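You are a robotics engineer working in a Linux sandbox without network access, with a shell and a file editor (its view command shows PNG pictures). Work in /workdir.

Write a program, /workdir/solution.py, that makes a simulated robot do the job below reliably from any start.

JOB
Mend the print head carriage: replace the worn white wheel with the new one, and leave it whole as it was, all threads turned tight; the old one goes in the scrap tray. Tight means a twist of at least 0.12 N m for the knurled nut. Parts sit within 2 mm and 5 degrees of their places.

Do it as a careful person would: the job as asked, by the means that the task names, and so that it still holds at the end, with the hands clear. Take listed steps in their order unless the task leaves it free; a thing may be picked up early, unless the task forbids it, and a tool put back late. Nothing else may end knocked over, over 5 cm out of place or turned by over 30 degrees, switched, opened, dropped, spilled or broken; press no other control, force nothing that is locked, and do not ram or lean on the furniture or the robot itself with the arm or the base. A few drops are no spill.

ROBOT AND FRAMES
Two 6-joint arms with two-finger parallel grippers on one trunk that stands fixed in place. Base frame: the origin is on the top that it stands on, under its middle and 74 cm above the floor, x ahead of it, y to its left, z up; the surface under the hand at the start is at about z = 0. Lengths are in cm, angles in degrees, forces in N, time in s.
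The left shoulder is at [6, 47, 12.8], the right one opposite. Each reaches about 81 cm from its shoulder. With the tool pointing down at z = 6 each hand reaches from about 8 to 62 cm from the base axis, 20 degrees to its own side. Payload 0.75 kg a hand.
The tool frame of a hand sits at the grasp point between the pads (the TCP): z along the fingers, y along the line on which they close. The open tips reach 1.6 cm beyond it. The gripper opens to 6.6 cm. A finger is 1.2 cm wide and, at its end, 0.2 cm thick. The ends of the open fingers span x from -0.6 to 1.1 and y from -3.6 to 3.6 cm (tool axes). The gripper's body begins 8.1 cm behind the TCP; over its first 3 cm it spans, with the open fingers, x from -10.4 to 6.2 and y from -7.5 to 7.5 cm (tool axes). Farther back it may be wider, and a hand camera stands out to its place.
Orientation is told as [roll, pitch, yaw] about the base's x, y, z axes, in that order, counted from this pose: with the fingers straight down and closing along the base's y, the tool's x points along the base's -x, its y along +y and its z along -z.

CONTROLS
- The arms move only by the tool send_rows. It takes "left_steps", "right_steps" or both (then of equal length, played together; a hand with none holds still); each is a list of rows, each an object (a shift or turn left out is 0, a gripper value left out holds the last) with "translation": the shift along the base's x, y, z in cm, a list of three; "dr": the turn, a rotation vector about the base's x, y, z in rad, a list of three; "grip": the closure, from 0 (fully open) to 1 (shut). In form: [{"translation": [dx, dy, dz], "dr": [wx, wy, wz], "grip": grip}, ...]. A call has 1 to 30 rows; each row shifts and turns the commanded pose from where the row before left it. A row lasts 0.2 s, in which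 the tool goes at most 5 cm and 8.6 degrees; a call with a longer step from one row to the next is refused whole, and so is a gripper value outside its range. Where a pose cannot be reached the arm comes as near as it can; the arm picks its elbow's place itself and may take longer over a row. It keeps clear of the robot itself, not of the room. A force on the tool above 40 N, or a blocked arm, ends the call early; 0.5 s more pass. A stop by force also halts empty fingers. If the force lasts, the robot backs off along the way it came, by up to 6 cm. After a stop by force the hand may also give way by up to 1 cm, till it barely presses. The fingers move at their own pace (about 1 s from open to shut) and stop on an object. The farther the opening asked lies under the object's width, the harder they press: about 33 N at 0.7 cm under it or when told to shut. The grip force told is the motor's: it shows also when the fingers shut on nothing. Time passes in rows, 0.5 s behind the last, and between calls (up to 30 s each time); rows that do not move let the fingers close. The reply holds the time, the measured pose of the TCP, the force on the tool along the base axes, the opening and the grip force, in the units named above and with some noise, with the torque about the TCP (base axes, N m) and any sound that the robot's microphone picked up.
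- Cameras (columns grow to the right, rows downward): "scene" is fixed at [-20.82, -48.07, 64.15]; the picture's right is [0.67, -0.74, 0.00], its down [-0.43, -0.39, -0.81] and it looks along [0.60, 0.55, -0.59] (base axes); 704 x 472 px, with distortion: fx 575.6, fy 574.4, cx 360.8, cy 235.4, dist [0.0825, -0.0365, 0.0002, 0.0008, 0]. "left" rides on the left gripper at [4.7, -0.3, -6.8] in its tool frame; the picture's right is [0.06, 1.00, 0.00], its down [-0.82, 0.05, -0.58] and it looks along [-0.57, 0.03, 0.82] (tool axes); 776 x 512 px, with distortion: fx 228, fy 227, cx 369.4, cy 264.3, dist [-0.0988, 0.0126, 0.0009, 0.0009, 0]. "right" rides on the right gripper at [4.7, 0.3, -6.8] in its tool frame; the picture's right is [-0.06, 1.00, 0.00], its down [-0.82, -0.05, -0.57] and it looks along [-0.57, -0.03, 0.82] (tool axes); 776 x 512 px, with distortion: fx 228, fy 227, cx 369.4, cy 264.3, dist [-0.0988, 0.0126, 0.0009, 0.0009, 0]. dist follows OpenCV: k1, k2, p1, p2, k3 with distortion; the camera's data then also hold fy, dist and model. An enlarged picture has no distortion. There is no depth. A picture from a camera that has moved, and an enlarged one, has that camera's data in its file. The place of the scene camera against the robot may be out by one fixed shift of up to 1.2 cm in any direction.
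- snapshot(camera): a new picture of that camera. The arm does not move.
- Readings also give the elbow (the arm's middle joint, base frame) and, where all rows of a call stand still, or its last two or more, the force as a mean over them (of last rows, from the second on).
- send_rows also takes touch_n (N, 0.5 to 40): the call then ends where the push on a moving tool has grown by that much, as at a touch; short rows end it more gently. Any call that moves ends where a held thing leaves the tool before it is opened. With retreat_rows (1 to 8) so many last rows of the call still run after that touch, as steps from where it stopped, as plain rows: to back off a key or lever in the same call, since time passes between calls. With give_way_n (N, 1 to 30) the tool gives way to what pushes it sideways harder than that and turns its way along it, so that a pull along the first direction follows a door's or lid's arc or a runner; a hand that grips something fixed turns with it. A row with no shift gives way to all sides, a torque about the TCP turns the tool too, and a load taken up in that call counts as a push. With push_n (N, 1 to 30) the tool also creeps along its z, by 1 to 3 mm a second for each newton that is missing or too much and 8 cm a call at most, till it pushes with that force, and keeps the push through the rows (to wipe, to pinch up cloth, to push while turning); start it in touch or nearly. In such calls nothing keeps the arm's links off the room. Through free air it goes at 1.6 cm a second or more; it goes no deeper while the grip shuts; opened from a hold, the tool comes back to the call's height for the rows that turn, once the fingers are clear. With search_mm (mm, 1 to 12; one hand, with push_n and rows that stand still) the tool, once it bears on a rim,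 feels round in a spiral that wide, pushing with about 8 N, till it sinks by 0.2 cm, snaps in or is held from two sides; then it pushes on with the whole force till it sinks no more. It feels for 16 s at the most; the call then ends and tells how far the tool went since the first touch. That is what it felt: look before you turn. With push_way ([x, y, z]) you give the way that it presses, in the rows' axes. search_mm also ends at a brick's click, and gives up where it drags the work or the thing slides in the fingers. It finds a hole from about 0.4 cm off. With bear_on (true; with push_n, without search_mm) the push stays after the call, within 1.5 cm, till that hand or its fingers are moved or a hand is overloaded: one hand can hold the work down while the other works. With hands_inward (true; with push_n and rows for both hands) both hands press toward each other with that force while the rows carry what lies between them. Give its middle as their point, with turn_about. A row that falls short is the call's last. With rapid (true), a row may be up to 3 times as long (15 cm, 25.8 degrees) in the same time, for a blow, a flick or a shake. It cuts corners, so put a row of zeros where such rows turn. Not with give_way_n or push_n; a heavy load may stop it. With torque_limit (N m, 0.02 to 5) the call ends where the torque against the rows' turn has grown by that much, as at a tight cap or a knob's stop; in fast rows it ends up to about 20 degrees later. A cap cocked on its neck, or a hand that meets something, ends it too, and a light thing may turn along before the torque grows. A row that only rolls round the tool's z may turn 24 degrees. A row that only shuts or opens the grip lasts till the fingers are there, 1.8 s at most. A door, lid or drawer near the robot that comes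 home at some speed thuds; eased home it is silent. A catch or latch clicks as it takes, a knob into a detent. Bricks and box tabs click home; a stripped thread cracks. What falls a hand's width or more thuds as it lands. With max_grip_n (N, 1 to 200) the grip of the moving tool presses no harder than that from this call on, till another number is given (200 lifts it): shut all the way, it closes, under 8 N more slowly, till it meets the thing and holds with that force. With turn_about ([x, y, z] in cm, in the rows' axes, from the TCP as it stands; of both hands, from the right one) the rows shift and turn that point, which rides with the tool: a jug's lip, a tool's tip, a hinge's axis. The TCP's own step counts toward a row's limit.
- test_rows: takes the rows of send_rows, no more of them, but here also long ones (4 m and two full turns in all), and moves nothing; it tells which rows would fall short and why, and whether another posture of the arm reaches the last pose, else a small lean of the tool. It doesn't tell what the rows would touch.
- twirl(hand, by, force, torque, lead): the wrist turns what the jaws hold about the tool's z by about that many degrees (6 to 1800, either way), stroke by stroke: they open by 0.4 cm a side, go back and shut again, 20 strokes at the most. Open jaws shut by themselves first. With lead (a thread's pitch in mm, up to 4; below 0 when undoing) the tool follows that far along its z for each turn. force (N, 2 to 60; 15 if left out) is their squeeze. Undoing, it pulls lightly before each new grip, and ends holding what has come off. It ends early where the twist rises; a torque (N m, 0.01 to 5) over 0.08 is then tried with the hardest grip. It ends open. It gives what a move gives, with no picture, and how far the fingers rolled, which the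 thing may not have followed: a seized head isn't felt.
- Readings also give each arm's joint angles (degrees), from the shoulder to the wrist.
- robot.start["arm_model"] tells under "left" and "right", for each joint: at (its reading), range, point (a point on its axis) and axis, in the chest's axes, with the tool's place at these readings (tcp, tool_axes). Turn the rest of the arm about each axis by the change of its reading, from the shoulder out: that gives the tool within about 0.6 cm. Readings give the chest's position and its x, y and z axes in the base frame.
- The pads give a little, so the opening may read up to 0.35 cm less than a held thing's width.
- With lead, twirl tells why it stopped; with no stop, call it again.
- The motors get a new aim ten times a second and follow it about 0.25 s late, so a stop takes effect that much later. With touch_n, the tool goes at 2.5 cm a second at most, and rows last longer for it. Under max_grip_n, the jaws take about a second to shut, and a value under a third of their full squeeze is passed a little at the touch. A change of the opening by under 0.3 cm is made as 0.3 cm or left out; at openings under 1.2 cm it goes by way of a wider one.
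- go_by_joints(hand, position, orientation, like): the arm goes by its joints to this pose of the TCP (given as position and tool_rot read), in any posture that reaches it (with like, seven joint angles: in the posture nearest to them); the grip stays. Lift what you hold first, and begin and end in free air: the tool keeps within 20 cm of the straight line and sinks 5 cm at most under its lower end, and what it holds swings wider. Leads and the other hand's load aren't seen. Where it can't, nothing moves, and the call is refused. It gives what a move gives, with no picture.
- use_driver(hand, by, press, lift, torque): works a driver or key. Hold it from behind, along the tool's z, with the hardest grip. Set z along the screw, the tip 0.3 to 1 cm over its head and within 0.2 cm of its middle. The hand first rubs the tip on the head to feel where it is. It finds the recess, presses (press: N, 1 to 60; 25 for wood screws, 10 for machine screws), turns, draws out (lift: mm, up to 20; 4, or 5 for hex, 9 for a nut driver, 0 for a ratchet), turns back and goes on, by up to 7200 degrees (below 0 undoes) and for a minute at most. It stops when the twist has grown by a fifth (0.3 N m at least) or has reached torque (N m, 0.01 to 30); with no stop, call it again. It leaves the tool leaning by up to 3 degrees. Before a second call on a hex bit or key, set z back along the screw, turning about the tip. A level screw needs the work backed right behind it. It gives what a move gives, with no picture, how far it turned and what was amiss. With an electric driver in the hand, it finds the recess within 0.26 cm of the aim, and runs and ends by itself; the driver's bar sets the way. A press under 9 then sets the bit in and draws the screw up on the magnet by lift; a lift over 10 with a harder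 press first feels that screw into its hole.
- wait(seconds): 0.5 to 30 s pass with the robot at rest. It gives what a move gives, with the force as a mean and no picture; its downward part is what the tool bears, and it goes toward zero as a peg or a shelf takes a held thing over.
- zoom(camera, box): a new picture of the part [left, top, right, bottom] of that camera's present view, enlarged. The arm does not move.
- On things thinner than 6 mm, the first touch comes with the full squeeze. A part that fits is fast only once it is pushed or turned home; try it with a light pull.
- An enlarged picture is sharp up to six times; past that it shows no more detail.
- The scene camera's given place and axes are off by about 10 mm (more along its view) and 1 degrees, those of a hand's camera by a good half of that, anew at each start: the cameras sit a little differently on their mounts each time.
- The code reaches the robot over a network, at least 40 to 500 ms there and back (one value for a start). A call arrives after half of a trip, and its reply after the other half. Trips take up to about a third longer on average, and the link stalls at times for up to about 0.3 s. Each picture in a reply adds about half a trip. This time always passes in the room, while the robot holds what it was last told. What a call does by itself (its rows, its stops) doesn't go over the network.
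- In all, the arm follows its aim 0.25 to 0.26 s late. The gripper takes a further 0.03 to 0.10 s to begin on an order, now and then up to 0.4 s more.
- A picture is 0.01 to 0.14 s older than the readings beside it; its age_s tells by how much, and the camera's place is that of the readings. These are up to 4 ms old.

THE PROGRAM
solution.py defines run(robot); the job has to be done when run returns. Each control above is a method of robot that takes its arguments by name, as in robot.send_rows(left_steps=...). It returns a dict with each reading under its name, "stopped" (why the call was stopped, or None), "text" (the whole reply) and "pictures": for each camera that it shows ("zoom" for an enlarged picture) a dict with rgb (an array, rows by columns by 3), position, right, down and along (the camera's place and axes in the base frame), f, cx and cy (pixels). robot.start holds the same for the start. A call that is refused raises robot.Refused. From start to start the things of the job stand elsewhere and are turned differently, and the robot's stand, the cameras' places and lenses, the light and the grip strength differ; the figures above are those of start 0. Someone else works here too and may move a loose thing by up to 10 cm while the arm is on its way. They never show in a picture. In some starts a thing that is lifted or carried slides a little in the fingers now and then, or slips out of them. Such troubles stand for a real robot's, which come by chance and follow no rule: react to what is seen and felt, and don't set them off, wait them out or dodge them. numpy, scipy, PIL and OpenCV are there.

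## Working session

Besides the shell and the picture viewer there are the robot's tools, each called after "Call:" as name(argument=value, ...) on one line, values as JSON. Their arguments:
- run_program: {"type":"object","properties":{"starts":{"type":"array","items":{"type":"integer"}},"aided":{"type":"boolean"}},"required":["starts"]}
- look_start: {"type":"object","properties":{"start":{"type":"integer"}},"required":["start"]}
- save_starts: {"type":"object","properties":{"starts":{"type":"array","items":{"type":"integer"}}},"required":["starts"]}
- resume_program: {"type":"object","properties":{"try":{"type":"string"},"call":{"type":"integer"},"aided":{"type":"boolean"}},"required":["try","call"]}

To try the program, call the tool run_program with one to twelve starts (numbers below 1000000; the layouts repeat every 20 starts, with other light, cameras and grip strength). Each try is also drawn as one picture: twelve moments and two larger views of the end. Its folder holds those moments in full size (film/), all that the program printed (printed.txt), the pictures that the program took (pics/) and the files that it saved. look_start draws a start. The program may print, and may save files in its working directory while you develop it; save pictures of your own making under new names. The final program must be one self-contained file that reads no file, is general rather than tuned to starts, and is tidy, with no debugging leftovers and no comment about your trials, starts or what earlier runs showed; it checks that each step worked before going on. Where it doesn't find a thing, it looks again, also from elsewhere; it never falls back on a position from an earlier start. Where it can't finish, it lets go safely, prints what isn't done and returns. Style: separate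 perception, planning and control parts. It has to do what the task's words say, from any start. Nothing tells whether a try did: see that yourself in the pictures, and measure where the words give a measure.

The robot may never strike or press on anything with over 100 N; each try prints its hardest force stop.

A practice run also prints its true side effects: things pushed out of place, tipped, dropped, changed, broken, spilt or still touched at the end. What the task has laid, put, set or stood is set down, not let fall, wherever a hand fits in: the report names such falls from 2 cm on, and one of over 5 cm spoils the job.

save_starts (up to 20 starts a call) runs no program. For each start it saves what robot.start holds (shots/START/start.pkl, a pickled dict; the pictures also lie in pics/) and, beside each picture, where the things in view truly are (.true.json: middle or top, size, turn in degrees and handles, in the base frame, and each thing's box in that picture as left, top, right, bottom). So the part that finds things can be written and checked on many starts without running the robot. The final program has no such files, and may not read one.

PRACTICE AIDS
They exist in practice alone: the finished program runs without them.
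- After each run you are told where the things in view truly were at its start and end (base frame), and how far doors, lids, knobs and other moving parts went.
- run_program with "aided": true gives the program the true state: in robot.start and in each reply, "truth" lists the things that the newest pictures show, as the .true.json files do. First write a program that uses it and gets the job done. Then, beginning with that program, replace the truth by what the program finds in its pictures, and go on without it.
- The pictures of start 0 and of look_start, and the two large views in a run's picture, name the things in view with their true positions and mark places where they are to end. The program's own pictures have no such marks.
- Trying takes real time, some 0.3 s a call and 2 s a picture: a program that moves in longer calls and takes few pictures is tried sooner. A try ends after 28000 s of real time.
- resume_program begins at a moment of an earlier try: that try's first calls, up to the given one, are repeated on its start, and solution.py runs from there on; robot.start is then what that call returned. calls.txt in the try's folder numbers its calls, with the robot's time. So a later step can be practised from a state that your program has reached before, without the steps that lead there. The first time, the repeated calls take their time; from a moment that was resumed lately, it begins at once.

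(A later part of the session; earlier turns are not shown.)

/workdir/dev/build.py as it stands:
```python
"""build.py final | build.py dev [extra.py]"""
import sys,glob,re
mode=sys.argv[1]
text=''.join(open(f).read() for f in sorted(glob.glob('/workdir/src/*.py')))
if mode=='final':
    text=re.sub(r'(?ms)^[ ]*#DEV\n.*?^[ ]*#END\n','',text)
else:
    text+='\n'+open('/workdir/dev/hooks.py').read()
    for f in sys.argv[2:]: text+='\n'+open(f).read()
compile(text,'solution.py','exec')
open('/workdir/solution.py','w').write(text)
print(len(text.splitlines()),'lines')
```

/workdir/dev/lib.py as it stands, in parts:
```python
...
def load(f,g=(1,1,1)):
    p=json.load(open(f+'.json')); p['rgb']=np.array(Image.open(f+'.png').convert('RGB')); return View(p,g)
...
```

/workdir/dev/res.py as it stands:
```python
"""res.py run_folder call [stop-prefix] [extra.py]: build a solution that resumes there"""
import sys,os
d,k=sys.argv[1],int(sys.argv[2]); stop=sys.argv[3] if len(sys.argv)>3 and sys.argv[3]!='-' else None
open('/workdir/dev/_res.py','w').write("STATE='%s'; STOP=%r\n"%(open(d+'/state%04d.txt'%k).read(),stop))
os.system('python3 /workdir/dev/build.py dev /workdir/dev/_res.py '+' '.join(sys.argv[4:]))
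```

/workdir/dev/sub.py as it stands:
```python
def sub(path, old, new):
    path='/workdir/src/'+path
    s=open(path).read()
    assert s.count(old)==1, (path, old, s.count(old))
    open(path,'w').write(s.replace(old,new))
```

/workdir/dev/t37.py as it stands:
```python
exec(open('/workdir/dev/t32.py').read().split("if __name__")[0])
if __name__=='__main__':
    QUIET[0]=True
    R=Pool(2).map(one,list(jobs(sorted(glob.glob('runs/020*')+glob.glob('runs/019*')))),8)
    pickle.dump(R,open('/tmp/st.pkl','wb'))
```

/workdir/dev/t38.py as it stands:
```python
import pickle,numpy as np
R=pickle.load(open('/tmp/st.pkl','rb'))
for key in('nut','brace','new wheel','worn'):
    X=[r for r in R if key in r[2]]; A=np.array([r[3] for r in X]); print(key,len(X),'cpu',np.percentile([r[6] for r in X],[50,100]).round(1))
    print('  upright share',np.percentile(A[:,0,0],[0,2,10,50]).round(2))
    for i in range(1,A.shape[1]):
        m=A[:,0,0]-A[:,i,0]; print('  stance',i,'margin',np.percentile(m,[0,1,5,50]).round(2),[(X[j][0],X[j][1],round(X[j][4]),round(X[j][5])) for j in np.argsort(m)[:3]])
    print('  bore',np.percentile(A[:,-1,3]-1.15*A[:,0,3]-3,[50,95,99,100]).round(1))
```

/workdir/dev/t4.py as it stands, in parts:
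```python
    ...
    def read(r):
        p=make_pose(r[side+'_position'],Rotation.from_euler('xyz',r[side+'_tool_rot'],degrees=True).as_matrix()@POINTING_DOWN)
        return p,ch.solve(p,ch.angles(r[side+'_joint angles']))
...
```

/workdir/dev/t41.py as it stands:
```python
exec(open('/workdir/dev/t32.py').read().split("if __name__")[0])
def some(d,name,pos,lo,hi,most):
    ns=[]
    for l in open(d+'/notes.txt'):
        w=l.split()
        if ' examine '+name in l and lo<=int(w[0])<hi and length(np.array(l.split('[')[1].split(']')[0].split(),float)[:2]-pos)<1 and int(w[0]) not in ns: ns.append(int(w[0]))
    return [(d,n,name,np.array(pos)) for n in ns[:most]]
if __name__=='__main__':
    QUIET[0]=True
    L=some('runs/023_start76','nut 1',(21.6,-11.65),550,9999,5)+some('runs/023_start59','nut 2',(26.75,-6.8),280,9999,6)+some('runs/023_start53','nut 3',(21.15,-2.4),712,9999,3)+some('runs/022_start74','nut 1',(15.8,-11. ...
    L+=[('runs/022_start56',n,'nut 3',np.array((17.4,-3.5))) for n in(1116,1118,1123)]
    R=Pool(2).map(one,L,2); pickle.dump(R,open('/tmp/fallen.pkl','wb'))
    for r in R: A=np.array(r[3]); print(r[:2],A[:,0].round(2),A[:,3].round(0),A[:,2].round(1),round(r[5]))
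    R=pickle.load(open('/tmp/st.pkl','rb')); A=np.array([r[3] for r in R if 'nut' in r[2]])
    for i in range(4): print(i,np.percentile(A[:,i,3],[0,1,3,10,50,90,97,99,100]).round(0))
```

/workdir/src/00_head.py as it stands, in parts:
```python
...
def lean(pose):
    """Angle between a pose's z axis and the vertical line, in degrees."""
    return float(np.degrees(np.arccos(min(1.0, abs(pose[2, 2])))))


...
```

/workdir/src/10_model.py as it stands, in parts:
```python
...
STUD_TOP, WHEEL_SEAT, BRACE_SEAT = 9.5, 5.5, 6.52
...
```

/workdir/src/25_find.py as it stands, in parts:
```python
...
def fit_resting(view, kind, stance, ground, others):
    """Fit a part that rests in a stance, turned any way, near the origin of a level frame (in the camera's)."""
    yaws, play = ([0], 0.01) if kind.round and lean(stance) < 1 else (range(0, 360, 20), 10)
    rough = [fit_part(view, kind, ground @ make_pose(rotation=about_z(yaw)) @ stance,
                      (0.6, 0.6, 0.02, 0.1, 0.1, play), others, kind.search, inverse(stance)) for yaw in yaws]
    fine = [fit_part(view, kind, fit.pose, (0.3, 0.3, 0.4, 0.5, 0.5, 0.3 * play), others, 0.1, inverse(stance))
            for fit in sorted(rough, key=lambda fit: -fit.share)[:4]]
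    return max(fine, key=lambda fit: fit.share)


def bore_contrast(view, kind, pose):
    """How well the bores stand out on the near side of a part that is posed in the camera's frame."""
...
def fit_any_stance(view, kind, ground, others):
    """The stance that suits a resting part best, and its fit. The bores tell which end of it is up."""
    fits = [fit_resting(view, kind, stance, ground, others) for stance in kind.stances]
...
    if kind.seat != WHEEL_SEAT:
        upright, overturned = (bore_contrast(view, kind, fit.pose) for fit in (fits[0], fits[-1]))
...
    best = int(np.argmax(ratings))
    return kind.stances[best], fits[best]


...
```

```bash
cd /workdir && cat > /tmp/e3.py <<'EOF'
exec(open('/workdir/dev/sub.py').read())
sub('25_find.py', '''    yaws, play = ([0], 0.01) if kind.round and lean(stance) < 1 else (range(0, 360, 20), 10)
''', '''    yaws, sink, play = ([0], 0.02, 0.01) if kind.round and lean(stance) < 1 else (range(0, 360, 20), 0.2, 10)
''')
sub('25_find.py', '(0.6, 0.6, 0.02, 0.1, 0.1, play)', '(0.6, 0.6, sink, 0.1, 0.1, play)')
sub('25_find.py', '''    ratings = [fit.share - 0.18 * (index > 0) for index, fit in enumerate(fits)]
    if kind.seat != WHEEL_SEAT:
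        upright, overturned = (bore_contrast(view, kind, fit.pose) for fit in (fits[0], fits[-1]))
        ratings[-1] += 0.38 if overturned > 1.15 * upright + 3 else -1.0
''', '''    ratings = np.array([fit.share - 0.12 * (index > 0) for index, fit in enumerate(fits)])
    if kind.seat != WHEEL_SEAT:
        bores = np.array([bore_contrast(view, kind, fit.pose) for fit in fits])
        ratings += 0.2 * np.minimum(bores / 30, 1)
        ratings[-1] += 0.3 if bores[-1] > 1.15 * bores[0] + 3 else -1.0
''')
EOF
python3 /tmp/e3.py; cat > dev/t43.py <<'EOF'
import pickle,numpy as np
def rate(r):
    A=np.array(r[3]); x=A[:,0]-0.12*(np.arange(len(A))>0)
    if 'wheel' not in r[2]:
        x+=0.2*np.minimum(A[:,3]/30,1); x[-1]+=0.3 if A[-1,3]>1.15*A[0,3]+3 else -1
    return x
R=pickle.load(open('/tmp/st.pkl','rb'))
M=sorted((rate(r)[0]-rate(r)[1:].max(),r[:3]) for r in R); print([(round(m,2),k) for m,k in M[:6]])
print([(r[1],int(np.argmax(rate(r))),round(np.diff(np.sort(rate(r)))[-1],2)) for r in pickle.load(open('/tmp/fallen.pkl','rb'))])
EOF
export OMP_NUM_THREADS=1; timeout 500 python3 dev/t37.py; python3 dev/t41.py >/dev/null; python3 dev/t38.py | cut -c1-120; python3 dev/t43.py
```

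```text
nut 257 cpu [0.7 1.2]
  upright share [0.56 0.6  0.67 0.82]
  stance 1 margin [-0.1  -0.09  0.02  0.19] [('019_start58', 748, 22, 11), ('020_start56', 484, 12, 13), ('020_start56',
  stance 2 margin [0.12 0.18 0.26 0.41] [('020_start49', 472, 11, 35), ('020_start49', 739, 21, 12), ('019_start57', 539
  stance 3 margin [-0.07 -0.04 -0.01  0.2 ] [('020_start49', 739, 21, 12), ('019_start43', 725, 21, 10), ('020_start65',
  bore [-41.1 -19.2 -14.5  -5.6]
brace 86 cpu [1.  1.6]
  upright share [0.62 0.68 0.74 0.77]
  stance 1 margin [-0.08 -0.04 -0.02  0.03] [('019_start42', 407, 22, 9), ('020_start74', 407, 22, 10), ('019_start46', 
  bore [-315.7 -249.5 -228.2 -225.7]
new wheel 89 cpu [0.4 0.7]
  upright share [0.53 0.68 0.72 0.85]
  stance 1 margin [0.23 0.26 0.35 0.55] [('020_start75', 373, 12, 23), ('020_start54', 384, 12, 32), ('020_start74', 378
  bore [-34.8  54.9  93.3  97.8]
worn 24 cpu [0.7 1.1]
  upright share [0.82 0.83 0.88 0.93]
  stance 1 margin [0.38 0.43 0.6  0.69] [('019_start50', 377, 14, 27), ('020_start74', 369, 13, 11), ('019_start42', 368
  bore [-50.4 -38.3   5.1  17.9]
[(np.float64(0.02), ('019_start57', 539, 'nut 2')), (np.float64(0.16), ('020_start49', 739, 'nut 3')), (np.float64(0.17), ('020_start56', 484, 'nut 1')), (np.float64(0.19), ('019_start58', 748, 'nut 3')), (np.float64(0.2), ('019_start53', 553, 'nut 2')), (np.float64(0.2), ('020_start56', 482, 'nut 1'))]
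[(555, 2, np.float64(0.25)), (559, 2, np.float64(0.07)), (564, 2, np.float64(0.22)), (568, 2, np.float64(0.06)), (573, 2, np.float64(0.25)), (283, 2, np.float64(0.1)), (286, 2, np.float64(0.3)), (669, 2, np.float64(0.26)), (676, 2, np.float64(0.26)), (687, 2, np.float64(0.36)), (691, 2, np.float64(0.39)), (714, 1, np.float64(0.32)), (717, 1, np.float64(0.2)), (722, 1, np.float64(0.54)), (114, 2, np.float64(0.17)), (119, 2, np.float64(0.2)), (122, 2, np.float64(0.32)), (125, 2, np.float64(0.43)), (128, 2, np.float64(0.26)), (131, 2, np.float64(0.24)), (134, 2, np.float64(0.18)), (189, 2, np.float64(0.19)), (595, 2, np.float64(0.4)), (597, 2, np.float64(0.2)), (600, 2, np.float64(0.41)), (605, 2, np.float64(0.36)), (607, 2, np.float64(0.19)), (609, 2, np.float64(0.41)), (614, 2, np.float64(0.39)), (1116, 3, np.float64(0.14)), (1118, 0, np.float64(0.08)), (1123, 3, np.float64(0.18))]
```

```bash
cd /workdir && for s in 76 44 43; do grep -E "DROP|TROUBLE|up (-?0.00|-1.00|0.68)$|truth| pick | lay " runs/024_start$s/notes.txt | grep -A12 DROP | cut -c1-170; echo; done; python3 dev/res.py runs/024_start59 591 - 
```

```text
497 631s DROP nut 1 2 30 0.00 
501 638s TROUBLE put on nut 1 nut 1 slipped out of the fingers
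503 641s    truth d nut[21.1, -12.1, 0.7] t0 d nut[20.9, 12.3, 0.7] t0 d nut[15.2, -3.8, 0.7] t0 wheel[33.4, 11.9, 0.9] t0
512 658s === pick up nut 1
512 658s    truth d nut[21.1, -12.1, 0.7] t0 d nut[20.9, 12.3, 0.7] t0 d nut[15.2, -3.8, 0.7] t0 wheel[33.4, 11.9, 0.9] t0
518 667s pick nut 1 left [ 20.51 -11.73   1.93] 135.00 12.00 room 1.29 spare 2.96
629 830s === pick up nut 2
629 830s    truth d nut[20.9, 12.3, 0.7] t0 d nut[15.2, -3.8, 0.7] t0 wheel[33.4, 11.9, 0.9] t0
636 842s pick nut 2 right [15.14 -3.61  2.02] 90.00 0.00 room 2.31 spare 14.93
747 993s === pick up nut 3
747 993s    truth d nut[20.9, 12.3, 0.7] t0 wheel[33.4, 11.9, 0.9] t0
755 1009s pick nut 3 left [21.18 12.23  1.99] 15.00 0.00 room 1.84 spare 21.65

372 579s DROP the new wheel 1 10 0.00 
374 580s TROUBLE put on the new wheel the new wheel slipped out of the fingers
376 583s    truth wheel[14.9, 21.3, 0.5] t180 brace[38.1, 31.5, 0.9] t0 d nut[21.9, -4.4, 0.7] t0 d nut[10.9, 17.7, 0.7] t0 d nut[14.8, -1.5, 0.7] t0 wheel[25.1, 26.7, 0.
385 598s === pick up the new wheel
385 598s    truth wheel[14.9, 21.3, 0.5] t180 brace[38.1, 31.5, 0.9] t0 d nut[21.9, -4.4, 0.7] t0 d nut[10.9, 17.7, 0.7] t0 d nut[14.8, -1.5, 0.7] t0 wheel[25.1, 26.7, 0.
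391 609s pick the new wheel left [14.67 20.52  1.91] -150.00 0.00 room 1.58 spare 31.59
419 646s === pick up the brace
419 646s    truth wheel[21.0, 10.0, 6.0] t180 brace[38.1, 31.5, 0.9] t0 d nut[21.9, -4.4, 0.7] t0 d nut[10.9, 17.7, 0.7] t0 d nut[14.8, -1.5, 0.7] t0 wheel[25.1, 26.7, 0.
426 661s pick the brace left [38.37 31.    2.5 ] -179.21 0.00 room 3.21 spare 23.37
457 699s === pick up nut 1
457 699s    truth wheel[21.0, 10.0, 6.0] t180 d nut[21.9, -4.4, 0.7] t0 d nut[10.9, 17.7, 0.7] t0 d nut[14.8, -1.5, 0.7] t0 wheel[25.1, 26.7, 0.9] t0
463 708s pick nut 1 left [21.81 -4.94  1.98] 165.00 0.00 room 2.29 spare 5.82
588 901s === pick up nut 2

365 520s DROP the worn wheel 5 9 0.00 thud
368 523s TROUBLE scrap the worn wheel the worn wheel slipped out of the fingers
370 525s    truth wheel[45.9, 5.0, 0.5] t0 brace[14.8, -0.7, 0.9] t0 d nut[20.1, 11.9, 0.7] t0 d nut[25.8, 14.1, 0.7] t0 d nut[24.1, -13.6, 0.7] t0 wheel[32.8, 7.5, 0.5] 
379 541s === pick up the worn wheel
379 541s    truth wheel[45.9, 5.0, 0.5] t0 brace[14.8, -0.7, 0.9] t0 d nut[20.1, 11.9, 0.7] t0 d nut[25.8, 14.1, 0.7] t0 d nut[24.1, -13.6, 0.7] t0 wheel[32.8, 7.5, 0.5] 
385 552s pick the worn wheel left [32.6   7.    1.94] -105.00 0.00 room 0.02 spare 11.02
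397 566s lay the worn wheel left [37.07 12.33  2.11] 62.10 0.79 room 1.37 spare 12.79
404 580s === pick up the new wheel
404 580s    truth wheel[45.9, 5.0, 0.5] t0 brace[14.8, -0.7, 0.9] t0 d nut[20.1, 11.9, 0.7] t0 d nut[25.8, 14.1, 0.7] t0 d nut[24.1, -13.6, 0.7] t0 wheel[36.9, 12.4, 0.9]
410 589s pick the new wheel left [45.56  4.2   1.9 ] -15.00 12.00 room 1.26 spare 4.63
457 636s === pick up the brace
457 636s    truth brace[14.8, -0.7, 0.9] t0 d nut[20.1, 11.9, 0.7] t0 d nut[25.8, 14.1, 0.7] t0 d nut[24.1, -13.6, 0.7] t0 wheel[36.9, 12.4, 0.9] t0
464 649s pick the brace left [14.4  -0.02  2.41] 176.51 0.00 room 2.17 spare 10.53

2058 lines
```

Call:
resume_program(try="024_start59", call=591, aided=true)

```text
start 59: the program ran to its end; ended at 1413 s after 264 calls; force stops 0; side effects: none; picture: runs/025_start59/film.png
truly, at the start (base frame, cm): wheel middle [35.3, -15.4, 0.5], turned -83.0 degrees; wheel middle [27.0, 2.6, 6.0], turned -90.0 degrees; wheel middle [27.0, -2.6, 6.0], turned -90.0 degrees; wheel brace middle [24.0, 0.0, 7.4], turned -90.0 degrees; knurled nut middle [21.0, 0.0, 9.1], turned -90.0 degrees; knurled nut middle [27.0, 2.6, 9.1], turned -90.0 degrees; knurled nut middle [27.0, -2.6, 9.1], turned -90.0 degrees; worn white wheel middle [21.0, 0.0, 6.0], turned -90.0 degrees; scrap top [33.1, 10.5, 0.4], turned -6.0 degrees; scrap tray middle [33.1, 10.5, 1.1], turned -6.0 degrees; spare print head middle [24.0, 0.0, 5.3], turned -90.0 degrees; carriage leaflet middle [52.5, -10.9, 13.3], turned -95.0 degrees; motor pinion middle [29.0, -37.0, 0.7], turned -90.0 degrees; belt pulley middle [36.5, -37.5, 0.7], turned -90.0 degrees; double gear middle [21.0, -36.0, 1.2], turned -90.0 degrees; output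 gear middle [30.0, -45.0, 2.0], turned -90.0 degrees
truly, at the end (base frame, cm): wheel middle [21.0, 0.0, 6.0], turned 4.0 degrees; wheel middle [27.0, 2.6, 6.0], turned -91.0 degrees; wheel middle [26.9, -2.6, 6.0], turned -91.0 degrees; wheel brace middle [24.0, 0.0, 7.4], turned -91.0 degrees; knurled nut middle [21.0, 0.0, 9.1], turned -93.0 degrees; knurled nut middle [27.0, 2.6, 9.1], turned 84.0 degrees; knurled nut middle [27.0, -2.6, 9.1], turned 27.0 degrees; worn white wheel middle [33.2, 10.4, 0.9], turned 15.0 degrees; scrap top [33.1, 10.5, 0.4], turned -6.0 degrees; double gear middle [21.0, -36.0, 1.2], turned -90.0 degrees; double gear middle [21.0, -45.0, 1.2], turned -90.0 degrees; motor pinion middle [29.0, -37.0, 0.7], turned -90.0 degrees; motor shaft middle [22.5, -56.4, 6.9], turned to -0.0 degrees (shut 0.0, open 360.0); output gear middle [30.0, -45.0, 2.0], turned -90.0 degrees; belt pulley middle [36.5, -37.5, 0.7], turned -90.0 degrees; ball bearing middle [38.0, -45.5, 0.5], turned -90.0 degrees
truly, parts that move: motor shaft turns from 0 (shut) to 360 (open) degrees: -0 at the start, -0 to -0 on the way, -0 at the end
The wheel is replaced and the nuts are tight.
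```

```bash
cd /workdir && grep -E "===|TROUBLE|examine|held| pick | lay |down \[" runs/025_start59/notes.txt | grep -v "  down" | head -40 | cut -c1-190; python3 dev/build.py dev
```

```text
591 0s === pick up nut 2
595 969s examine nut 2 0.92 108 [ 27.33 -10.69   0.44] up 0.00
597 976s examine nut 2 0.78 102 [ 27.57 -10.52   0.37] up 0.00
597 976s pick nut 2 right [ 27.73 -10.95   2.64] 110.64 37.00 room 2.37 spare 22.89
599 979s examine nut 2 0.83 105 [ 27.64 -10.5    0.29] up 0.00
603 986s === set aside nut 2
606 991s held nut 2 0.80 142 [ 0.1 -0.8  1.3  0.1 -3.6 -0.4] [-0.4  -0.08  1.99] 57.35
606 991s lay nut 2 right [ 20.13 -13.91   1.99] -177.01 37.05 room 1.98 spare 25.72
611 1002s down [ 0.9  1.1  2.3  0.5 -0.6  0.2] <d nut [22.5, -14.1, 0.9] y-16.0 t23>
615 1006s examine nut 2 1.00 108 [ 20.95 -13.95   0.08] up 1.00
615 1006s === pick up nut 2
619 1012s examine nut 2 0.57 67 [ 20.77 -13.96  -0.18] up 1.00
621 1017s examine nut 2 0.85 108 [ 21.02 -13.97   0.16] up 1.00
621 1017s pick nut 2 right [ 20.76 -13.9    2.07] 165.00 0.00 room 2.09 spare 22.58
623 1020s examine nut 2 0.93 115 [ 21.03 -13.93   0.11] up 1.00
627 1027s === put on nut 2
632 1033s held nut 2 0.68 143 [-0.1  0.   1.1  0.  -0.6 -0. ] [0.26 0.   2.06] 0.77
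642 1046s === tighten nut 2
727 1196s === pick up nut 3
733 1208s examine nut 3 0.66 76 [19.   13.97  0.08] up 1.00
735 1213s examine nut 3 0.94 116 [19.06 13.98  0.13] up 1.00
735 1213s pick nut 3 left [19.33 13.98  2.04] 0.00 0.00 room 2.61 spare 23.70
737 1216s examine nut 3 0.94 119 [19.1  14.    0.09] up 1.00
741 1224s === put on nut 3
746 1229s held nut 3 0.71 149 [-0.3  0.1  0.7  0.   1.3  0. ] [0.22 0.01 2.05] 1.23
759 1246s === tighten nut 3
855 1413s === end
2056 lines
```

Call:
run_program(starts=[120,121,122,123,124,125,126,127,128,129,130,131])

```text
start 120: the program ran to its end; ended at 1023 s after 779 calls; force stops 0; side effects: none; picture: runs/026_start120/film.png
truly, at the start (base frame, cm): wheel middle [22.4, -24.5, 0.5], turned 137.0 degrees; wheel middle [27.0, -7.4, 6.0], turned -90.0 degrees; wheel middle [27.0, -12.6, 6.0], turned -90.0 degrees; wheel brace middle [24.0, -10.0, 7.4], turned -90.0 degrees; knurled nut middle [21.0, -10.0, 9.1], turned -90.0 degrees; knurled nut middle [27.0, -7.4, 9.1], turned -90.0 degrees; knurled nut middle [27.0, -12.6, 9.1], turned -90.0 degrees; worn white wheel middle [21.0, -10.0, 6.0], turned -90.0 degrees; scrap top [37.1, -7.6, 0.4], turned 36.0 degrees; spare print head middle [24.0, -10.0, 5.3], turned -90.0 degrees; scrap tray middle [37.1, -7.6, 1.1], turned 36.0 degrees; carriage leaflet middle [56.8, 0.9, 13.3], turned -92.0 degrees; double gear middle [21.0, -46.0, 1.2], turned -90.0 degrees; motor pinion middle [29.0, -47.0, 0.7], turned -90.0 degrees; belt pulley middle [36.5, -47.5, 0.7], turned -90.0 degrees; output gear middle [30.0, -55.0, 2.0], turned -90.0 degrees
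truly, at the end (base frame, cm): wheel middle [21.0, -9.9, 6.0], turned -135.0 degrees; wheel middle [27.0, -7.4, 6.0], turned -91.0 degrees; wheel middle [27.0, -12.6, 6.0], turned -92.0 degrees; wheel brace middle [24.0, -10.0, 7.4], turned -91.0 degrees; knurled nut middle [21.0, -10.0, 9.1], turned 88.0 degrees; knurled nut middle [27.0, -7.4, 9.1], turned 57.0 degrees; knurled nut middle [27.0, -12.6, 9.1], turned 75.0 degrees; worn white wheel middle [37.2, -7.6, 0.9], turned -173.0 degrees; scrap top [37.1, -7.6, 0.4], turned 36.0 degrees; double gear middle [21.0, -46.0, 1.2], turned -90.0 degrees; double gear middle [21.0, -55.0, 1.2], turned -90.0 degrees; belt pulley middle [36.5, -47.5, 0.7], turned -90.0 degrees; output gear middle [30.0, -55.0, 2.0], turned -90.0 degrees; spare print head middle [24.0, -10.0, 5.3], turned -90.0 degrees; motor shaft middle [22.5, -66.4, 6.9], turned to -0.0 degrees (shut 0.0, open 360.0); ball bearing middle [38.0, -55.5, 0.5], turned -90.0 degrees
truly, parts that move: motor shaft turns from 0 (shut) to 360 (open) degrees: -0 at the start, -0 to -0 on the way, -0 at the end
The wheel is replaced and the nuts are tight.

start 121: the program ran to its end; ended at 1291 s after 846 calls; force stops 0; side effects: none; picture: runs/026_start121/film.png
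truly, at the start (base frame, cm): wheel middle [12.6, -15.8, 0.5], turned 82.0 degrees; wheel middle [27.0, 2.6, 6.0], turned -90.0 degrees; wheel middle [27.0, -2.6, 6.0], turned -90.0 degrees; wheel brace middle [24.0, 0.0, 7.4], turned -90.0 degrees; knurled nut middle [21.0, 0.0, 9.1], turned -90.0 degrees; knurled nut middle [27.0, 2.6, 9.1], turned -90.0 degrees; knurled nut middle [27.0, -2.6, 9.1], turned -90.0 degrees; worn white wheel middle [21.0, 0.0, 6.0], turned -90.0 degrees; scrap top [31.0, 11.8, 0.4], turned 10.0 degrees; scrap tray middle [31.0, 11.8, 1.1], turned 10.0 degrees; spare print head middle [24.0, 0.0, 5.3], turned -90.0 degrees; carriage leaflet middle [53.0, -9.3, 13.3], turned -89.0 degrees; motor pinion middle [29.0, -37.0, 0.7], turned -90.0 degrees; belt pulley middle [36.5, -37.5, 0.7], turned -90.0 degrees; double gear middle [21.0, -36.0, 1.2], turned -90.0 degrees; output gear middle [30.0, -45.0, 2.0], turned -90.0 degrees
truly, at the end (base frame, cm): wheel middle [21.0, 0.1, 6.0], turned 45.0 degrees; wheel middle [27.0, 2.6, 6.0], turned -90.0 degrees; wheel middle [27.0, -2.6, 6.0], turned -93.0 degrees; wheel brace middle [24.0, 0.0, 7.4], turned -91.0 degrees; knurled nut middle [21.0, 0.0, 9.1], turned -107.0 degrees; knurled nut middle [27.0, 2.6, 9.1], turned 83.0 degrees; knurled nut middle [27.0, -2.6, 9.1], turned 86.0 degrees; worn white wheel middle [31.1, 11.4, 0.9], turned -20.0 degrees; scrap top [31.0, 11.8, 0.4], turned 10.0 degrees; double gear middle [21.0, -36.0, 1.2], turned -90.0 degrees; double gear middle [21.0, -45.0, 1.2], turned -90.0 degrees; motor pinion middle [29.0, -37.0, 0.7], turned -90.0 degrees; motor shaft middle [22.5, -56.4, 6.9], turned to -0.0 degrees (shut 0.0, open 360.0); output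 gear middle [30.0, -45.0, 2.0], turned -90.0 degrees; belt pulley middle [36.5, -37.5, 0.7], turned -90.0 degrees; ball bearing middle [38.0, -45.5, 0.5], turned -90.0 degrees
truly, parts that move: motor shaft turns from 0 (shut) to 360 (open) degrees: -0 at the start, -0 to -0 on the way, -0 at the end
The wheel is replaced and the nuts are tight.

start 122: the program ran to its end; ended at 1118 s after 824 calls; force stops 0; side effects: none; picture: runs/026_start122/film.png
truly, at the start (base frame, cm): wheel middle [14.8, -10.3, 0.5], turned 76.0 degrees; wheel middle [32.0, -2.4, 6.0], turned -90.0 degrees; wheel middle [32.0, -7.6, 6.0], turned -90.0 degrees; wheel brace middle [29.0, -5.0, 7.4], turned -90.0 degrees; knurled nut middle [26.0, -5.0, 9.1], turned -90.0 degrees; knurled nut middle [32.0, -2.4, 9.1], turned -90.0 degrees; knurled nut middle [32.0, -7.6, 9.1], turned -90.0 degrees; worn white wheel middle [26.0, -5.0, 6.0], turned -90.0 degrees; scrap top [30.0, 12.0, 0.4], turned -90.0 degrees; spare print head middle [29.0, -5.0, 5.3], turned -90.0 degrees; carriage leaflet middle [55.2, -11.6, 13.3], turned -106.0 degrees; scrap tray middle [30.0, 12.0, 1.1], turned -90.0 degrees; motor pinion middle [34.0, -42.0, 0.7], turned -90.0 degrees; double gear middle [26.0, -41.0, 1.2], turned -90.0 degrees; belt pulley middle [41.5, -42.5, 0.7], turned -90.0 degrees; output gear middle [35.0, -50.0, 2.0], turned -90.0 degrees
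truly, at the end (base frame, cm): wheel middle [26.0, -5.0, 6.0], turned 137.0 degrees; wheel middle [32.0, -2.4, 6.0], turned -90.0 degrees; wheel middle [32.0, -7.6, 6.0], turned -90.0 degrees; wheel brace middle [29.0, -5.0, 7.4], turned -91.0 degrees; knurled nut middle [26.0, -5.0, 9.1], turned 73.0 degrees; knurled nut middle [32.0, -2.4, 9.1], turned -77.0 degrees; knurled nut middle [32.0, -7.6, 9.1], turned 78.0 degrees; worn white wheel middle [30.2, 12.8, 0.9], turned -164.0 degrees; scrap top [30.2, 12.3, 0.4], turned -90.0 degrees; double gear middle [26.0, -41.0, 1.2], turned -90.0 degrees; double gear middle [26.0, -50.0, 1.2], turned -90.0 degrees; motor pinion middle [34.0, -42.0, 0.7], turned -90.0 degrees; output gear middle [35.0, -50.0, 2.0], turned -90.0 degrees; scrap tray middle [30.2, 12.3, 1.1], turned -90.0 degrees; belt pulley middle [41.5, -42.5, 0.7], turned -90.0 degrees; gearbox frame middle [27.5, -67.0, 6.1], turned -90.0 degrees
truly, parts that move: motor shaft turns from 0 (shut) to 360 (open) degrees: -0 at the start, -0 to -0 on the way, -0 at the end
Trouble (pick up nut 2): nut 2 is not where it was
The wheel is replaced and the nuts are tight.

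start 123: the program ran to its end; ended at 1154 s after 851 calls; force stops 0; side effects: none; picture: runs/026_start123/film.png
truly, at the start (base frame, cm): wheel middle [45.9, 5.0, 0.5], turned -32.0 degrees; wheel middle [32.0, 2.6, 6.0], turned -90.0 degrees; wheel middle [32.0, -2.6, 6.0], turned -90.0 degrees; wheel brace middle [29.0, 0.0, 7.4], turned -90.0 degrees; knurled nut middle [26.0, 0.0, 9.1], turned -90.0 degrees; knurled nut middle [32.0, 2.6, 9.1], turned -90.0 degrees; knurled nut middle [32.0, -2.6, 9.1], turned -90.0 degrees; worn white wheel middle [26.0, 0.0, 6.0], turned -90.0 degrees; scrap top [36.7, 11.3, 0.4], turned 177.0 degrees; scrap tray middle [36.7, 11.3, 1.1], turned 177.0 degrees; spare print head middle [29.0, 0.0, 5.3], turned -90.0 degrees; carriage leaflet middle [60.8, -13.3, 13.3], turned -85.0 degrees; motor pinion middle [34.0, -37.0, 0.7], turned -90.0 degrees; double gear middle [26.0, -36.0, 1.2], turned -90.0 degrees; belt pulley middle [41.5, -37.5, 0.7], turned -90.0 degrees; output gear middle [35.0, -45.0, 2.0], turned -90.0 degrees
truly, at the end (base frame, cm): wheel middle [26.0, 0.0, 6.0], turned -19.0 degrees; wheel middle [32.0, 2.6, 6.0], turned -90.0 degrees; wheel middle [32.0, -2.6, 6.0], turned -90.0 degrees; wheel brace middle [29.0, 0.0, 7.4], turned -90.0 degrees; knurled nut middle [26.0, 0.0, 9.1], turned -96.0 degrees; knurled nut middle [32.0, 2.6, 9.1], turned 102.0 degrees; knurled nut middle [32.0, -2.6, 9.1], turned -66.0 degrees; worn white wheel middle [36.5, 11.3, 0.9], turned -18.0 degrees; scrap top [36.7, 11.3, 0.4], turned 177.0 degrees; double gear middle [26.0, -36.0, 1.2], turned -90.0 degrees; double gear middle [26.0, -45.0, 1.2], turned -90.0 degrees; motor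 shaft middle [27.5, -56.4, 6.9], turned to -0.0 degrees (shut 0.0, open 360.0); motor pinion middle [34.0, -37.0, 0.7], turned -90.0 degrees; output gear middle [35.0, -45.0, 2.0], turned -90.0 degrees; belt pulley middle [41.5, -37.5, 0.7], turned -90.0 degrees; gearbox frame middle [27.5, -62.0, 6.1], turned -90.0 degrees
truly, parts that move: motor shaft turns from 0 (shut) to 360 (open) degrees: -0 at the start, -0 to -0 on the way, -0 at the end
The wheel is replaced and the nuts are tight.

start 124: the program ran to its end; ended at 1152 s after 807 calls; force stops 0; side effects: none; picture: runs/026_start124/film.png
truly, at the start (base frame, cm): wheel middle [15.4, 23.3, 0.5], turned 14.0 degrees; wheel middle [27.0, 12.6, 6.0], turned -90.0 degrees; wheel middle [27.0, 7.4, 6.0], turned -90.0 degrees; wheel brace middle [24.0, 10.0, 7.4], turned -90.0 degrees; knurled nut middle [21.0, 10.0, 9.1], turned -90.0 degrees; knurled nut middle [27.0, 12.6, 9.1], turned -90.0 degrees; knurled nut middle [27.0, 7.4, 9.1], turned -90.0 degrees; worn white wheel middle [21.0, 10.0, 6.0], turned -90.0 degrees; scrap top [25.0, 27.0, 0.4], turned -90.0 degrees; gearbox bridge middle [36.0, -52.0, 0.5], turned -90.0 degrees; gearbox leaflet middle [56.9, -52.0, 13.3], turned -90.0 degrees; ball bearing middle [38.0, -35.5, 0.5], turned -90.0 degrees; gearbox frame middle [22.5, -52.0, 6.1], turned -90.0 degrees; output gear middle [30.0, -35.0, 2.0], turned -90.0 degrees; belt pulley middle [36.5, -27.5, 0.7], turned -90.0 degrees; double gear middle [21.0, -35.0, 1.2], turned -90.0 degrees
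truly, at the end (base frame, cm): wheel middle [21.0, 10.0, 6.0], turned 15.0 degrees; wheel middle [27.0, 12.6, 6.0], turned -90.0 degrees; wheel middle [27.0, 7.4, 6.0], turned -90.0 degrees; wheel brace middle [24.0, 10.0, 7.4], turned -91.0 degrees; knurled nut middle [21.0, 10.0, 9.1], turned -92.0 degrees; knurled nut middle [27.0, 12.6, 9.1], turned 151.0 degrees; knurled nut middle [27.0, 7.4, 9.1], turned 72.0 degrees; worn white wheel middle [25.2, 26.7, 0.9], turned -73.0 degrees; scrap top [25.0, 27.0, 0.4], turned -90.0 degrees; motor shaft middle [22.5, -46.4, 6.9], turned to -0.0 degrees (shut 0.0, open 360.0); double gear middle [21.0, -35.0, 1.2], turned -90.0 degrees; double gear middle [21.0, -26.0, 1.2], turned -90.0 degrees; gearbox frame middle [22.5, -52.0, 6.1], turned -90.0 degrees; scrap tray middle [25.0, 27.0, 1.1], turned -90.0 degrees; output gear middle [30.0, -35.0, 2.0], turned -90.0 degrees; motor pinion middle [29.0, -27.0, 0.7], turned -90.0 degrees
truly, parts that move: motor shaft turns from 0 (shut) to 360 (open) degrees: -0 at the start, -0 to -0 on the way, -0 at the end
The wheel is replaced and the nuts are tight.

start 125: the program ran to its end; ended at 1217 s after 861 calls; force stops 0; side effects: none; picture: runs/026_start125/film.png
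truly, at the start (base frame, cm): wheel middle [32.5, -9.0, 0.5], turned -155.0 degrees; wheel middle [27.0, 2.6, 6.0], turned -90.0 degrees; wheel middle [27.0, -2.6, 6.0], turned -90.0 degrees; wheel brace middle [24.0, 0.0, 7.4], turned -90.0 degrees; knurled nut middle [21.0, 0.0, 9.1], turned -90.0 degrees; knurled nut middle [27.0, 2.6, 9.1], turned -90.0 degrees; knurled nut middle [27.0, -2.6, 9.1], turned -90.0 degrees; worn white wheel middle [21.0, 0.0, 6.0], turned -90.0 degrees; scrap top [25.4, 12.3, 0.4], turned 172.0 degrees; spare print head middle [24.0, 0.0, 5.3], turned -90.0 degrees; scrap tray middle [25.4, 12.3, 1.1], turned 172.0 degrees; carriage leaflet middle [52.0, 4.7, 13.3], turned -81.0 degrees; motor pinion middle [29.0, -37.0, 0.7], turned -90.0 degrees; belt pulley middle [36.5, -37.5, 0.7], turned -90.0 degrees; double gear middle [21.0, -36.0, 1.2], turned -90.0 degrees; output gear middle [30.0, -45.0, 2.0], turned -90.0 degrees
truly, at the end (base frame, cm): wheel middle [21.0, 0.0, 6.0], turned 71.0 degrees; wheel middle [27.0, 2.6, 6.0], turned -91.0 degrees; wheel middle [27.0, -2.6, 6.0], turned -91.0 degrees; wheel brace middle [24.0, 0.0, 7.4], turned -91.0 degrees; knurled nut middle [21.0, 0.0, 9.1], turned -92.0 degrees; knurled nut middle [27.0, 2.6, 9.1], turned 103.0 degrees; knurled nut middle [27.0, -2.6, 9.1], turned 58.0 degrees; worn white wheel middle [25.5, 12.1, 0.9], turned -9.0 degrees; scrap top [25.4, 12.3, 0.4], turned 172.0 degrees; double gear middle [21.0, -36.0, 1.2], turned -90.0 degrees; double gear middle [21.0, -45.0, 1.2], turned -90.0 degrees; motor pinion middle [29.0, -37.0, 0.7], turned -90.0 degrees; motor shaft middle [22.5, -56.4, 6.9], turned to -0.0 degrees (shut 0.0, open 360.0); output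 gear middle [30.0, -45.0, 2.0], turned -90.0 degrees; belt pulley middle [36.5, -37.5, 0.7], turned -90.0 degrees; gearbox frame middle [22.5, -62.0, 6.1], turned -90.0 degrees
truly, parts that move: motor shaft turns from 0 (shut) to 360 (open) degrees: -0 at the start, -0 to -0 on the way, -0 at the end
The wheel is replaced and the nuts are tight.

start 126: the program ran to its end; ended at 1091 s after 804 calls; force stops 0; side effects: none; picture: runs/026_start126/film.png
truly, at the start (base frame, cm): wheel middle [15.2, 14.8, 0.5], turned -152.0 degrees; wheel middle [27.0, 7.6, 6.0], turned -90.0 degrees; wheel middle [27.0, 2.4, 6.0], turned -90.0 degrees; wheel brace middle [24.0, 5.0, 7.4], turned -90.0 degrees; knurled nut middle [21.0, 5.0, 9.1], turned -90.0 degrees; knurled nut middle [27.0, 7.6, 9.1], turned -90.0 degrees; knurled nut middle [27.0, 2.4, 9.1], turned -90.0 degrees; worn white wheel middle [21.0, 5.0, 6.0], turned -90.0 degrees; scrap top [25.0, 22.0, 0.4], turned -90.0 degrees; spare print head middle [24.0, 5.0, 5.3], turned -90.0 degrees; carriage leaflet middle [47.2, 1.1, 13.3], turned -102.0 degrees; scrap tray middle [25.0, 22.0, 1.1], turned -90.0 degrees; motor pinion middle [29.0, -32.0, 0.7], turned -90.0 degrees; double gear middle [21.0, -31.0, 1.2], turned -90.0 degrees; belt pulley middle [36.5, -32.5, 0.7], turned -90.0 degrees; output gear middle [30.0, -40.0, 2.0], turned -90.0 degrees
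truly, at the end (base frame, cm): wheel middle [21.0, 5.0, 6.0], turned -93.0 degrees; wheel middle [27.0, 7.6, 6.0], turned -91.0 degrees; wheel middle [27.0, 2.4, 6.0], turned -91.0 degrees; wheel brace middle [24.0, 5.0, 7.4], turned -91.0 degrees; knurled nut middle [21.0, 5.0, 9.1], turned -92.0 degrees; knurled nut middle [27.0, 7.6, 9.1], turned -31.0 degrees; knurled nut middle [27.0, 2.4, 9.1], turned 104.0 degrees; worn white wheel middle [25.3, 21.8, 0.9], turned -75.0 degrees; scrap top [25.0, 22.0, 0.4], turned -90.0 degrees; motor shaft middle [22.5, -51.4, 6.9], turned to -0.0 degrees (shut 0.0, open 360.0); double gear middle [21.0, -31.0, 1.2], turned -90.0 degrees; double gear middle [21.0, -40.0, 1.2], turned -90.0 degrees; motor pinion middle [29.0, -32.0, 0.7], turned -90.0 degrees; output gear middle [30.0, -40.0, 2.0], turned -90.0 degrees; scrap tray middle [25.0, 22.0, 1.1], turned -90.0 degrees; gearbox frame middle [22.5, -57.0, 6.1], turned -90.0 degrees
truly, parts that move: motor shaft turns from 0 (shut) to 360 (open) degrees: -0 at the start, -0 to -0 on the way, -0 at the end
The wheel is replaced and the nuts are tight.

start 127: the program ran to its end; ended at 1299 s after 841 calls; force stops 0; side effects: none; picture: runs/026_start127/film.png
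truly, at the start (base frame, cm): wheel middle [41.2, 7.4, 0.5], turned 79.0 degrees; wheel middle [32.0, 2.6, 6.0], turned -90.0 degrees; wheel middle [32.0, -2.6, 6.0], turned -90.0 degrees; wheel brace middle [29.0, 0.0, 7.4], turned -90.0 degrees; knurled nut middle [26.0, 0.0, 9.1], turned -90.0 degrees; knurled nut middle [32.0, 2.6, 9.1], turned -90.0 degrees; knurled nut middle [32.0, -2.6, 9.1], turned -90.0 degrees; worn white wheel middle [26.0, 0.0, 6.0], turned -90.0 degrees; scrap top [30.0, 17.0, 0.4], turned -90.0 degrees; spare print head middle [29.0, 0.0, 5.3], turned -90.0 degrees; scrap tray middle [30.0, 17.0, 1.1], turned -90.0 degrees; carriage leaflet middle [58.8, 10.6, 13.3], turned -98.0 degrees; motor pinion middle [34.0, -37.0, 0.7], turned -90.0 degrees; double gear middle [26.0, -36.0, 1.2], turned -90.0 degrees; belt pulley middle [41.5, -37.5, 0.7], turned -90.0 degrees; output gear middle [35.0, -45.0, 2.0], turned -90.0 degrees
truly, at the end (base frame, cm): wheel middle [26.0, 0.1, 6.0], turned 16.0 degrees; wheel middle [32.0, 2.6, 6.0], turned -91.0 degrees; wheel middle [31.9, -2.6, 6.0], turned -91.0 degrees; wheel brace middle [29.0, 0.0, 7.4], turned -91.0 degrees; knurled nut middle [26.0, 0.0, 9.1], turned -46.0 degrees; knurled nut middle [32.0, 2.6, 9.1], turned -123.0 degrees; knurled nut middle [32.0, -2.6, 9.1], turned -109.0 degrees; worn white wheel middle [30.1, 17.4, 0.9], turned -77.0 degrees; scrap top [29.9, 17.5, 0.4], turned -90.0 degrees; double gear middle [26.0, -36.0, 1.2], turned -90.0 degrees; double gear middle [26.0, -45.0, 1.2], turned -90.0 degrees; motor shaft middle [27.5, -56.4, 6.9], turned to -0.0 degrees (shut 0.0, open 360.0); motor pinion middle [34.0, -37.0, 0.7], turned -90.0 degrees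; output gear middle [35.0, -45.0, 2.0], turned -90.0 degrees; scrap tray middle [29.9, 17.5, 1.1], turned -90.0 degrees; belt pulley middle [41.5, -37.5, 0.7], turned -90.0 degrees
truly, parts that move: motor shaft turns from 0 (shut) to 360 (open) degrees: -0 at the start, -0 to -0 on the way, -0 at the end
The wheel is replaced and the nuts are tight.

start 128: the program ran to its end; ended at 1132 s after 766 calls; force stops 0; side effects: none; picture: runs/026_start128/film.png
truly, at the start (base frame, cm): wheel middle [38.2, 8.5, 0.5], turned 159.0 degrees; wheel middle [27.0, 2.6, 6.0], turned -90.0 degrees; wheel middle [27.0, -2.6, 6.0], turned -90.0 degrees; wheel brace middle [24.0, 0.0, 7.4], turned -90.0 degrees; knurled nut middle [21.0, 0.0, 9.1], turned -90.0 degrees; knurled nut middle [27.0, 2.6, 9.1], turned -90.0 degrees; knurled nut middle [27.0, -2.6, 9.1], turned -90.0 degrees; worn white wheel middle [21.0, 0.0, 6.0], turned -90.0 degrees; scrap top [25.0, 17.0, 0.4], turned -90.0 degrees; scrap tray middle [25.0, 17.0, 1.1], turned -90.0 degrees; carriage leaflet middle [51.4, -6.1, 13.3], turned -90.0 degrees; spare print head middle [24.0, 0.0, 5.3], turned -90.0 degrees; motor pinion middle [29.0, -37.0, 0.7], turned -90.0 degrees; belt pulley middle [36.5, -37.5, 0.7], turned -90.0 degrees; double gear middle [21.0, -36.0, 1.2], turned -90.0 degrees; output gear middle [30.0, -45.0, 2.0], turned -90.0 degrees
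truly, at the end (base frame, cm): wheel middle [21.0, 0.1, 6.0], turned -168.0 degrees; wheel middle [27.0, 2.6, 6.0], turned -90.0 degrees; wheel middle [27.0, -2.6, 6.0], turned -89.0 degrees; wheel brace middle [24.0, 0.0, 7.4], turned -91.0 degrees; knurled nut middle [21.0, 0.0, 9.1], turned -92.0 degrees; knurled nut middle [3.0, -13.5, 0.7], turned -63.0 degrees; knurled nut middle [27.0, -2.6, 9.1], turned -92.0 degrees; worn white wheel middle [25.1, 17.4, 0.9], turned -61.0 degrees; scrap top [24.8, 17.4, 0.4], turned -90.0 degrees; double gear middle [21.0, -36.0, 1.2], turned -90.0 degrees; double gear middle [21.0, -45.0, 1.2], turned -90.0 degrees; motor shaft middle [22.5, -56.4, 6.9], turned to -0.0 degrees (shut 0.0, open 360.0); motor pinion middle [29.0, -37.0, 0.7], turned -90.0 degrees; output gear middle [30.0, -45.0, 2.0], turned -90.0 degrees; scrap tray middle [24.8, 17.4, 1.1], turned -90.0 degrees; belt pulley middle [36.5, -37.5, 0.7], turned -90.0 degrees
truly, parts that move: motor shaft turns from 0 (shut) to 360 (open) degrees: -0 at the start, -0 to -0 on the way, -0 at the end
Trouble (pick up nut 3): nut 3 is not where it was
Trouble (pick up nut 3): the arm fell short
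Trouble (pick up nut 3): the arm fell short
Trouble (pick up nut 3): the arm fell short
Trouble (pick up nut 3): the arm fell short
Trouble (pick up nut 3): the arm fell short
Not done: nut 3 is not on the carriage but on the table

start 129: the program ran to its end; ended at 1124 s after 818 calls; force stops 0; side effects: none; picture: runs/026_start129/film.png
truly, at the start (base frame, cm): wheel middle [21.3, -15.1, 0.5], turned 164.0 degrees; wheel middle [27.0, 2.6, 6.0], turned -90.0 degrees; wheel middle [27.0, -2.6, 6.0], turned -90.0 degrees; wheel brace middle [24.0, 0.0, 7.4], turned -90.0 degrees; knurled nut middle [21.0, 0.0, 9.1], turned -90.0 degrees; knurled nut middle [27.0, 2.6, 9.1], turned -90.0 degrees; knurled nut middle [27.0, -2.6, 9.1], turned -90.0 degrees; worn white wheel middle [21.0, 0.0, 6.0], turned -90.0 degrees; scrap top [26.4, 12.4, 0.4], turned 173.0 degrees; spare print head middle [24.0, 0.0, 5.3], turned -90.0 degrees; carriage leaflet middle [52.8, -0.9, 13.3], turned -93.0 degrees; scrap tray middle [26.4, 12.4, 1.1], turned 173.0 degrees; motor pinion middle [29.0, -37.0, 0.7], turned -90.0 degrees; belt pulley middle [36.5, -37.5, 0.7], turned -90.0 degrees; double gear middle [21.0, -36.0, 1.2], turned -90.0 degrees; output gear middle [30.0, -45.0, 2.0], turned -90.0 degrees
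truly, at the end (base frame, cm): wheel middle [21.0, 0.0, 6.0], turned 162.0 degrees; wheel middle [27.0, 2.6, 6.0], turned -91.0 degrees; wheel middle [26.9, -2.6, 6.0], turned -92.0 degrees; wheel brace middle [24.0, 0.0, 7.4], turned -90.0 degrees; knurled nut middle [21.0, 0.0, 9.1], turned -93.0 degrees; knurled nut middle [27.0, 2.6, 9.1], turned -68.0 degrees; knurled nut middle [27.0, -2.6, 9.1], turned 117.0 degrees; worn white wheel middle [26.5, 12.1, 0.9], turned -6.0 degrees; scrap top [26.4, 12.4, 0.4], turned 173.0 degrees; double gear middle [21.0, -36.0, 1.2], turned -90.0 degrees; double gear middle [21.0, -45.0, 1.2], turned -90.0 degrees; motor pinion middle [29.0, -37.0, 0.7], turned -90.0 degrees; motor shaft middle [22.5, -56.4, 6.9], turned to -0.0 degrees (shut 0.0, open 360.0); output gear middle [30.0, -45.0, 2.0], turned -90.0 degrees; belt pulley middle [36.5, -37.5, 0.7], turned -90.0 degrees; ball bearing middle [38.0, -45.5, 0.5], turned -90.0 degrees
truly, parts that move: motor shaft turns from 0 (shut) to 360 (open) degrees: -0 at the start, -0 to -0 on the way, -0 at the end
The wheel is replaced and the nuts are tight.

start 130: the program ran to its end; ended at 1283 s after 824 calls; force stops 0; side effects: none; picture: runs/026_start130/film.png
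truly, at the start (base frame, cm): wheel middle [31.0, -21.4, 0.5], turned -74.0 degrees; wheel middle [32.0, -2.4, 6.0], turned -90.0 degrees; wheel middle [32.0, -7.6, 6.0], turned -90.0 degrees; wheel brace middle [29.0, -5.0, 7.4], turned -90.0 degrees; knurled nut middle [26.0, -5.0, 9.1], turned -90.0 degrees; knurled nut middle [32.0, -2.4, 9.1], turned -90.0 degrees; knurled nut middle [32.0, -7.6, 9.1], turned -90.0 degrees; worn white wheel middle [26.0, -5.0, 6.0], turned -90.0 degrees; scrap top [30.0, 12.0, 0.4], turned -90.0 degrees; scrap tray middle [30.0, 12.0, 1.1], turned -90.0 degrees; spare print head middle [29.0, -5.0, 5.3], turned -90.0 degrees; motor pinion middle [34.0, -42.0, 0.7], turned -90.0 degrees; double gear middle [26.0, -41.0, 1.2], turned -90.0 degrees; carriage leaflet middle [54.0, -7.5, 13.3], turned -109.0 degrees; belt pulley middle [41.5, -42.5, 0.7], turned -90.0 degrees; output gear middle [35.0, -50.0, 2.0], turned -90.0 degrees
truly, at the end (base frame, cm): wheel middle [26.0, -5.0, 6.0], turned -14.0 degrees; wheel middle [32.0, -2.4, 6.0], turned -90.0 degrees; wheel middle [32.0, -7.6, 6.0], turned -90.0 degrees; wheel brace middle [29.0, -5.0, 7.4], turned -91.0 degrees; knurled nut middle [26.0, -5.0, 9.1], turned 58.0 degrees; knurled nut middle [32.0, -2.4, 9.1], turned 73.0 degrees; knurled nut middle [32.0, -7.6, 9.1], turned 59.0 degrees; worn white wheel middle [30.5, 12.5, 0.9], turned -63.0 degrees; scrap top [30.4, 11.8, 0.4], turned -90.0 degrees; double gear middle [26.0, -41.0, 1.2], turned -90.0 degrees; double gear middle [26.0, -50.0, 1.2], turned -90.0 degrees; motor pinion middle [34.0, -42.0, 0.7], turned -90.0 degrees; motor shaft middle [27.5, -61.4, 6.9], turned to -0.0 degrees (shut 0.0, open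 360.0); output gear middle [35.0, -50.0, 2.0], turned -90.0 degrees; belt pulley middle [41.5, -42.5, 0.7], turned -90.0 degrees; scrap tray middle [30.4, 11.8, 1.1], turned -90.0 degrees
truly, parts that move: motor shaft turns from 0 (shut) to 360 (open) degrees: -0 at the start, -0 to -0 on the way, -0 at the end
The wheel is replaced and the nuts are tight.

start 131: the program ran to its end; ended at 1455 s after 832 calls; force stops 0; side effects: none; picture: runs/026_start131/film.png
truly, at the start (base frame, cm): wheel middle [24.2, -19.0, 0.5], turned -90.0 degrees; wheel middle [32.0, 2.6, 6.0], turned -90.0 degrees; wheel middle [32.0, -2.6, 6.0], turned -90.0 degrees; wheel brace middle [29.0, 0.0, 7.4], turned -90.0 degrees; knurled nut middle [26.0, 0.0, 9.1], turned -90.0 degrees; knurled nut middle [32.0, 2.6, 9.1], turned -90.0 degrees; knurled nut middle [32.0, -2.6, 9.1], turned -90.0 degrees; worn white wheel middle [26.0, 0.0, 6.0], turned -90.0 degrees; scrap top [40.4, 2.4, 0.4], turned -75.0 degrees; spare print head middle [29.0, 0.0, 5.3], turned -90.0 degrees; scrap tray middle [40.4, 2.4, 1.1], turned -75.0 degrees; carriage leaflet middle [60.6, 10.6, 13.3], turned -89.0 degrees; double gear middle [26.0, -36.0, 1.2], turned -90.0 degrees; motor pinion middle [34.0, -37.0, 0.7], turned -90.0 degrees; belt pulley middle [41.5, -37.5, 0.7], turned -90.0 degrees; double gear middle [26.0, -45.0, 1.2], turned -90.0 degrees
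truly, at the end (base frame, cm): wheel middle [26.0, 0.1, 6.0], turned -92.0 degrees; wheel middle [32.0, 2.6, 6.0], turned -91.0 degrees; wheel middle [32.0, -2.6, 6.0], turned -91.0 degrees; wheel brace middle [29.0, 0.0, 7.4], turned -91.0 degrees; knurled nut middle [26.0, 0.0, 9.1], turned 87.0 degrees; knurled nut middle [32.0, 2.6, 9.1], turned 149.0 degrees; knurled nut middle [32.0, -2.6, 9.1], turned 56.0 degrees; worn white wheel middle [40.4, 2.2, 0.9], turned -47.0 degrees; scrap top [40.4, 2.4, 0.4], turned -75.0 degrees; double gear middle [26.0, -36.0, 1.2], turned -90.0 degrees; double gear middle [26.0, -45.0, 1.2], turned -90.0 degrees; motor shaft middle [27.5, -56.4, 6.9], turned to -0.0 degrees (shut 0.0, open 360.0); motor pinion middle [34.0, -37.0, 0.7], turned -90.0 degrees; output gear middle [35.0, -45.0, 2.0], turned -90.0 degrees; belt pulley middle [41.5, -37.5, 0.7], turned -90.0 degrees; gearbox frame middle [27.5, -62.0, 6.1], turned -90.0 degrees
truly, parts that move: motor shaft turns from 0 (shut) to 360 (open) degrees: -0 at the start, -0 to -0 on the way, -0 at the end
The wheel is replaced and the nuts are tight.
```

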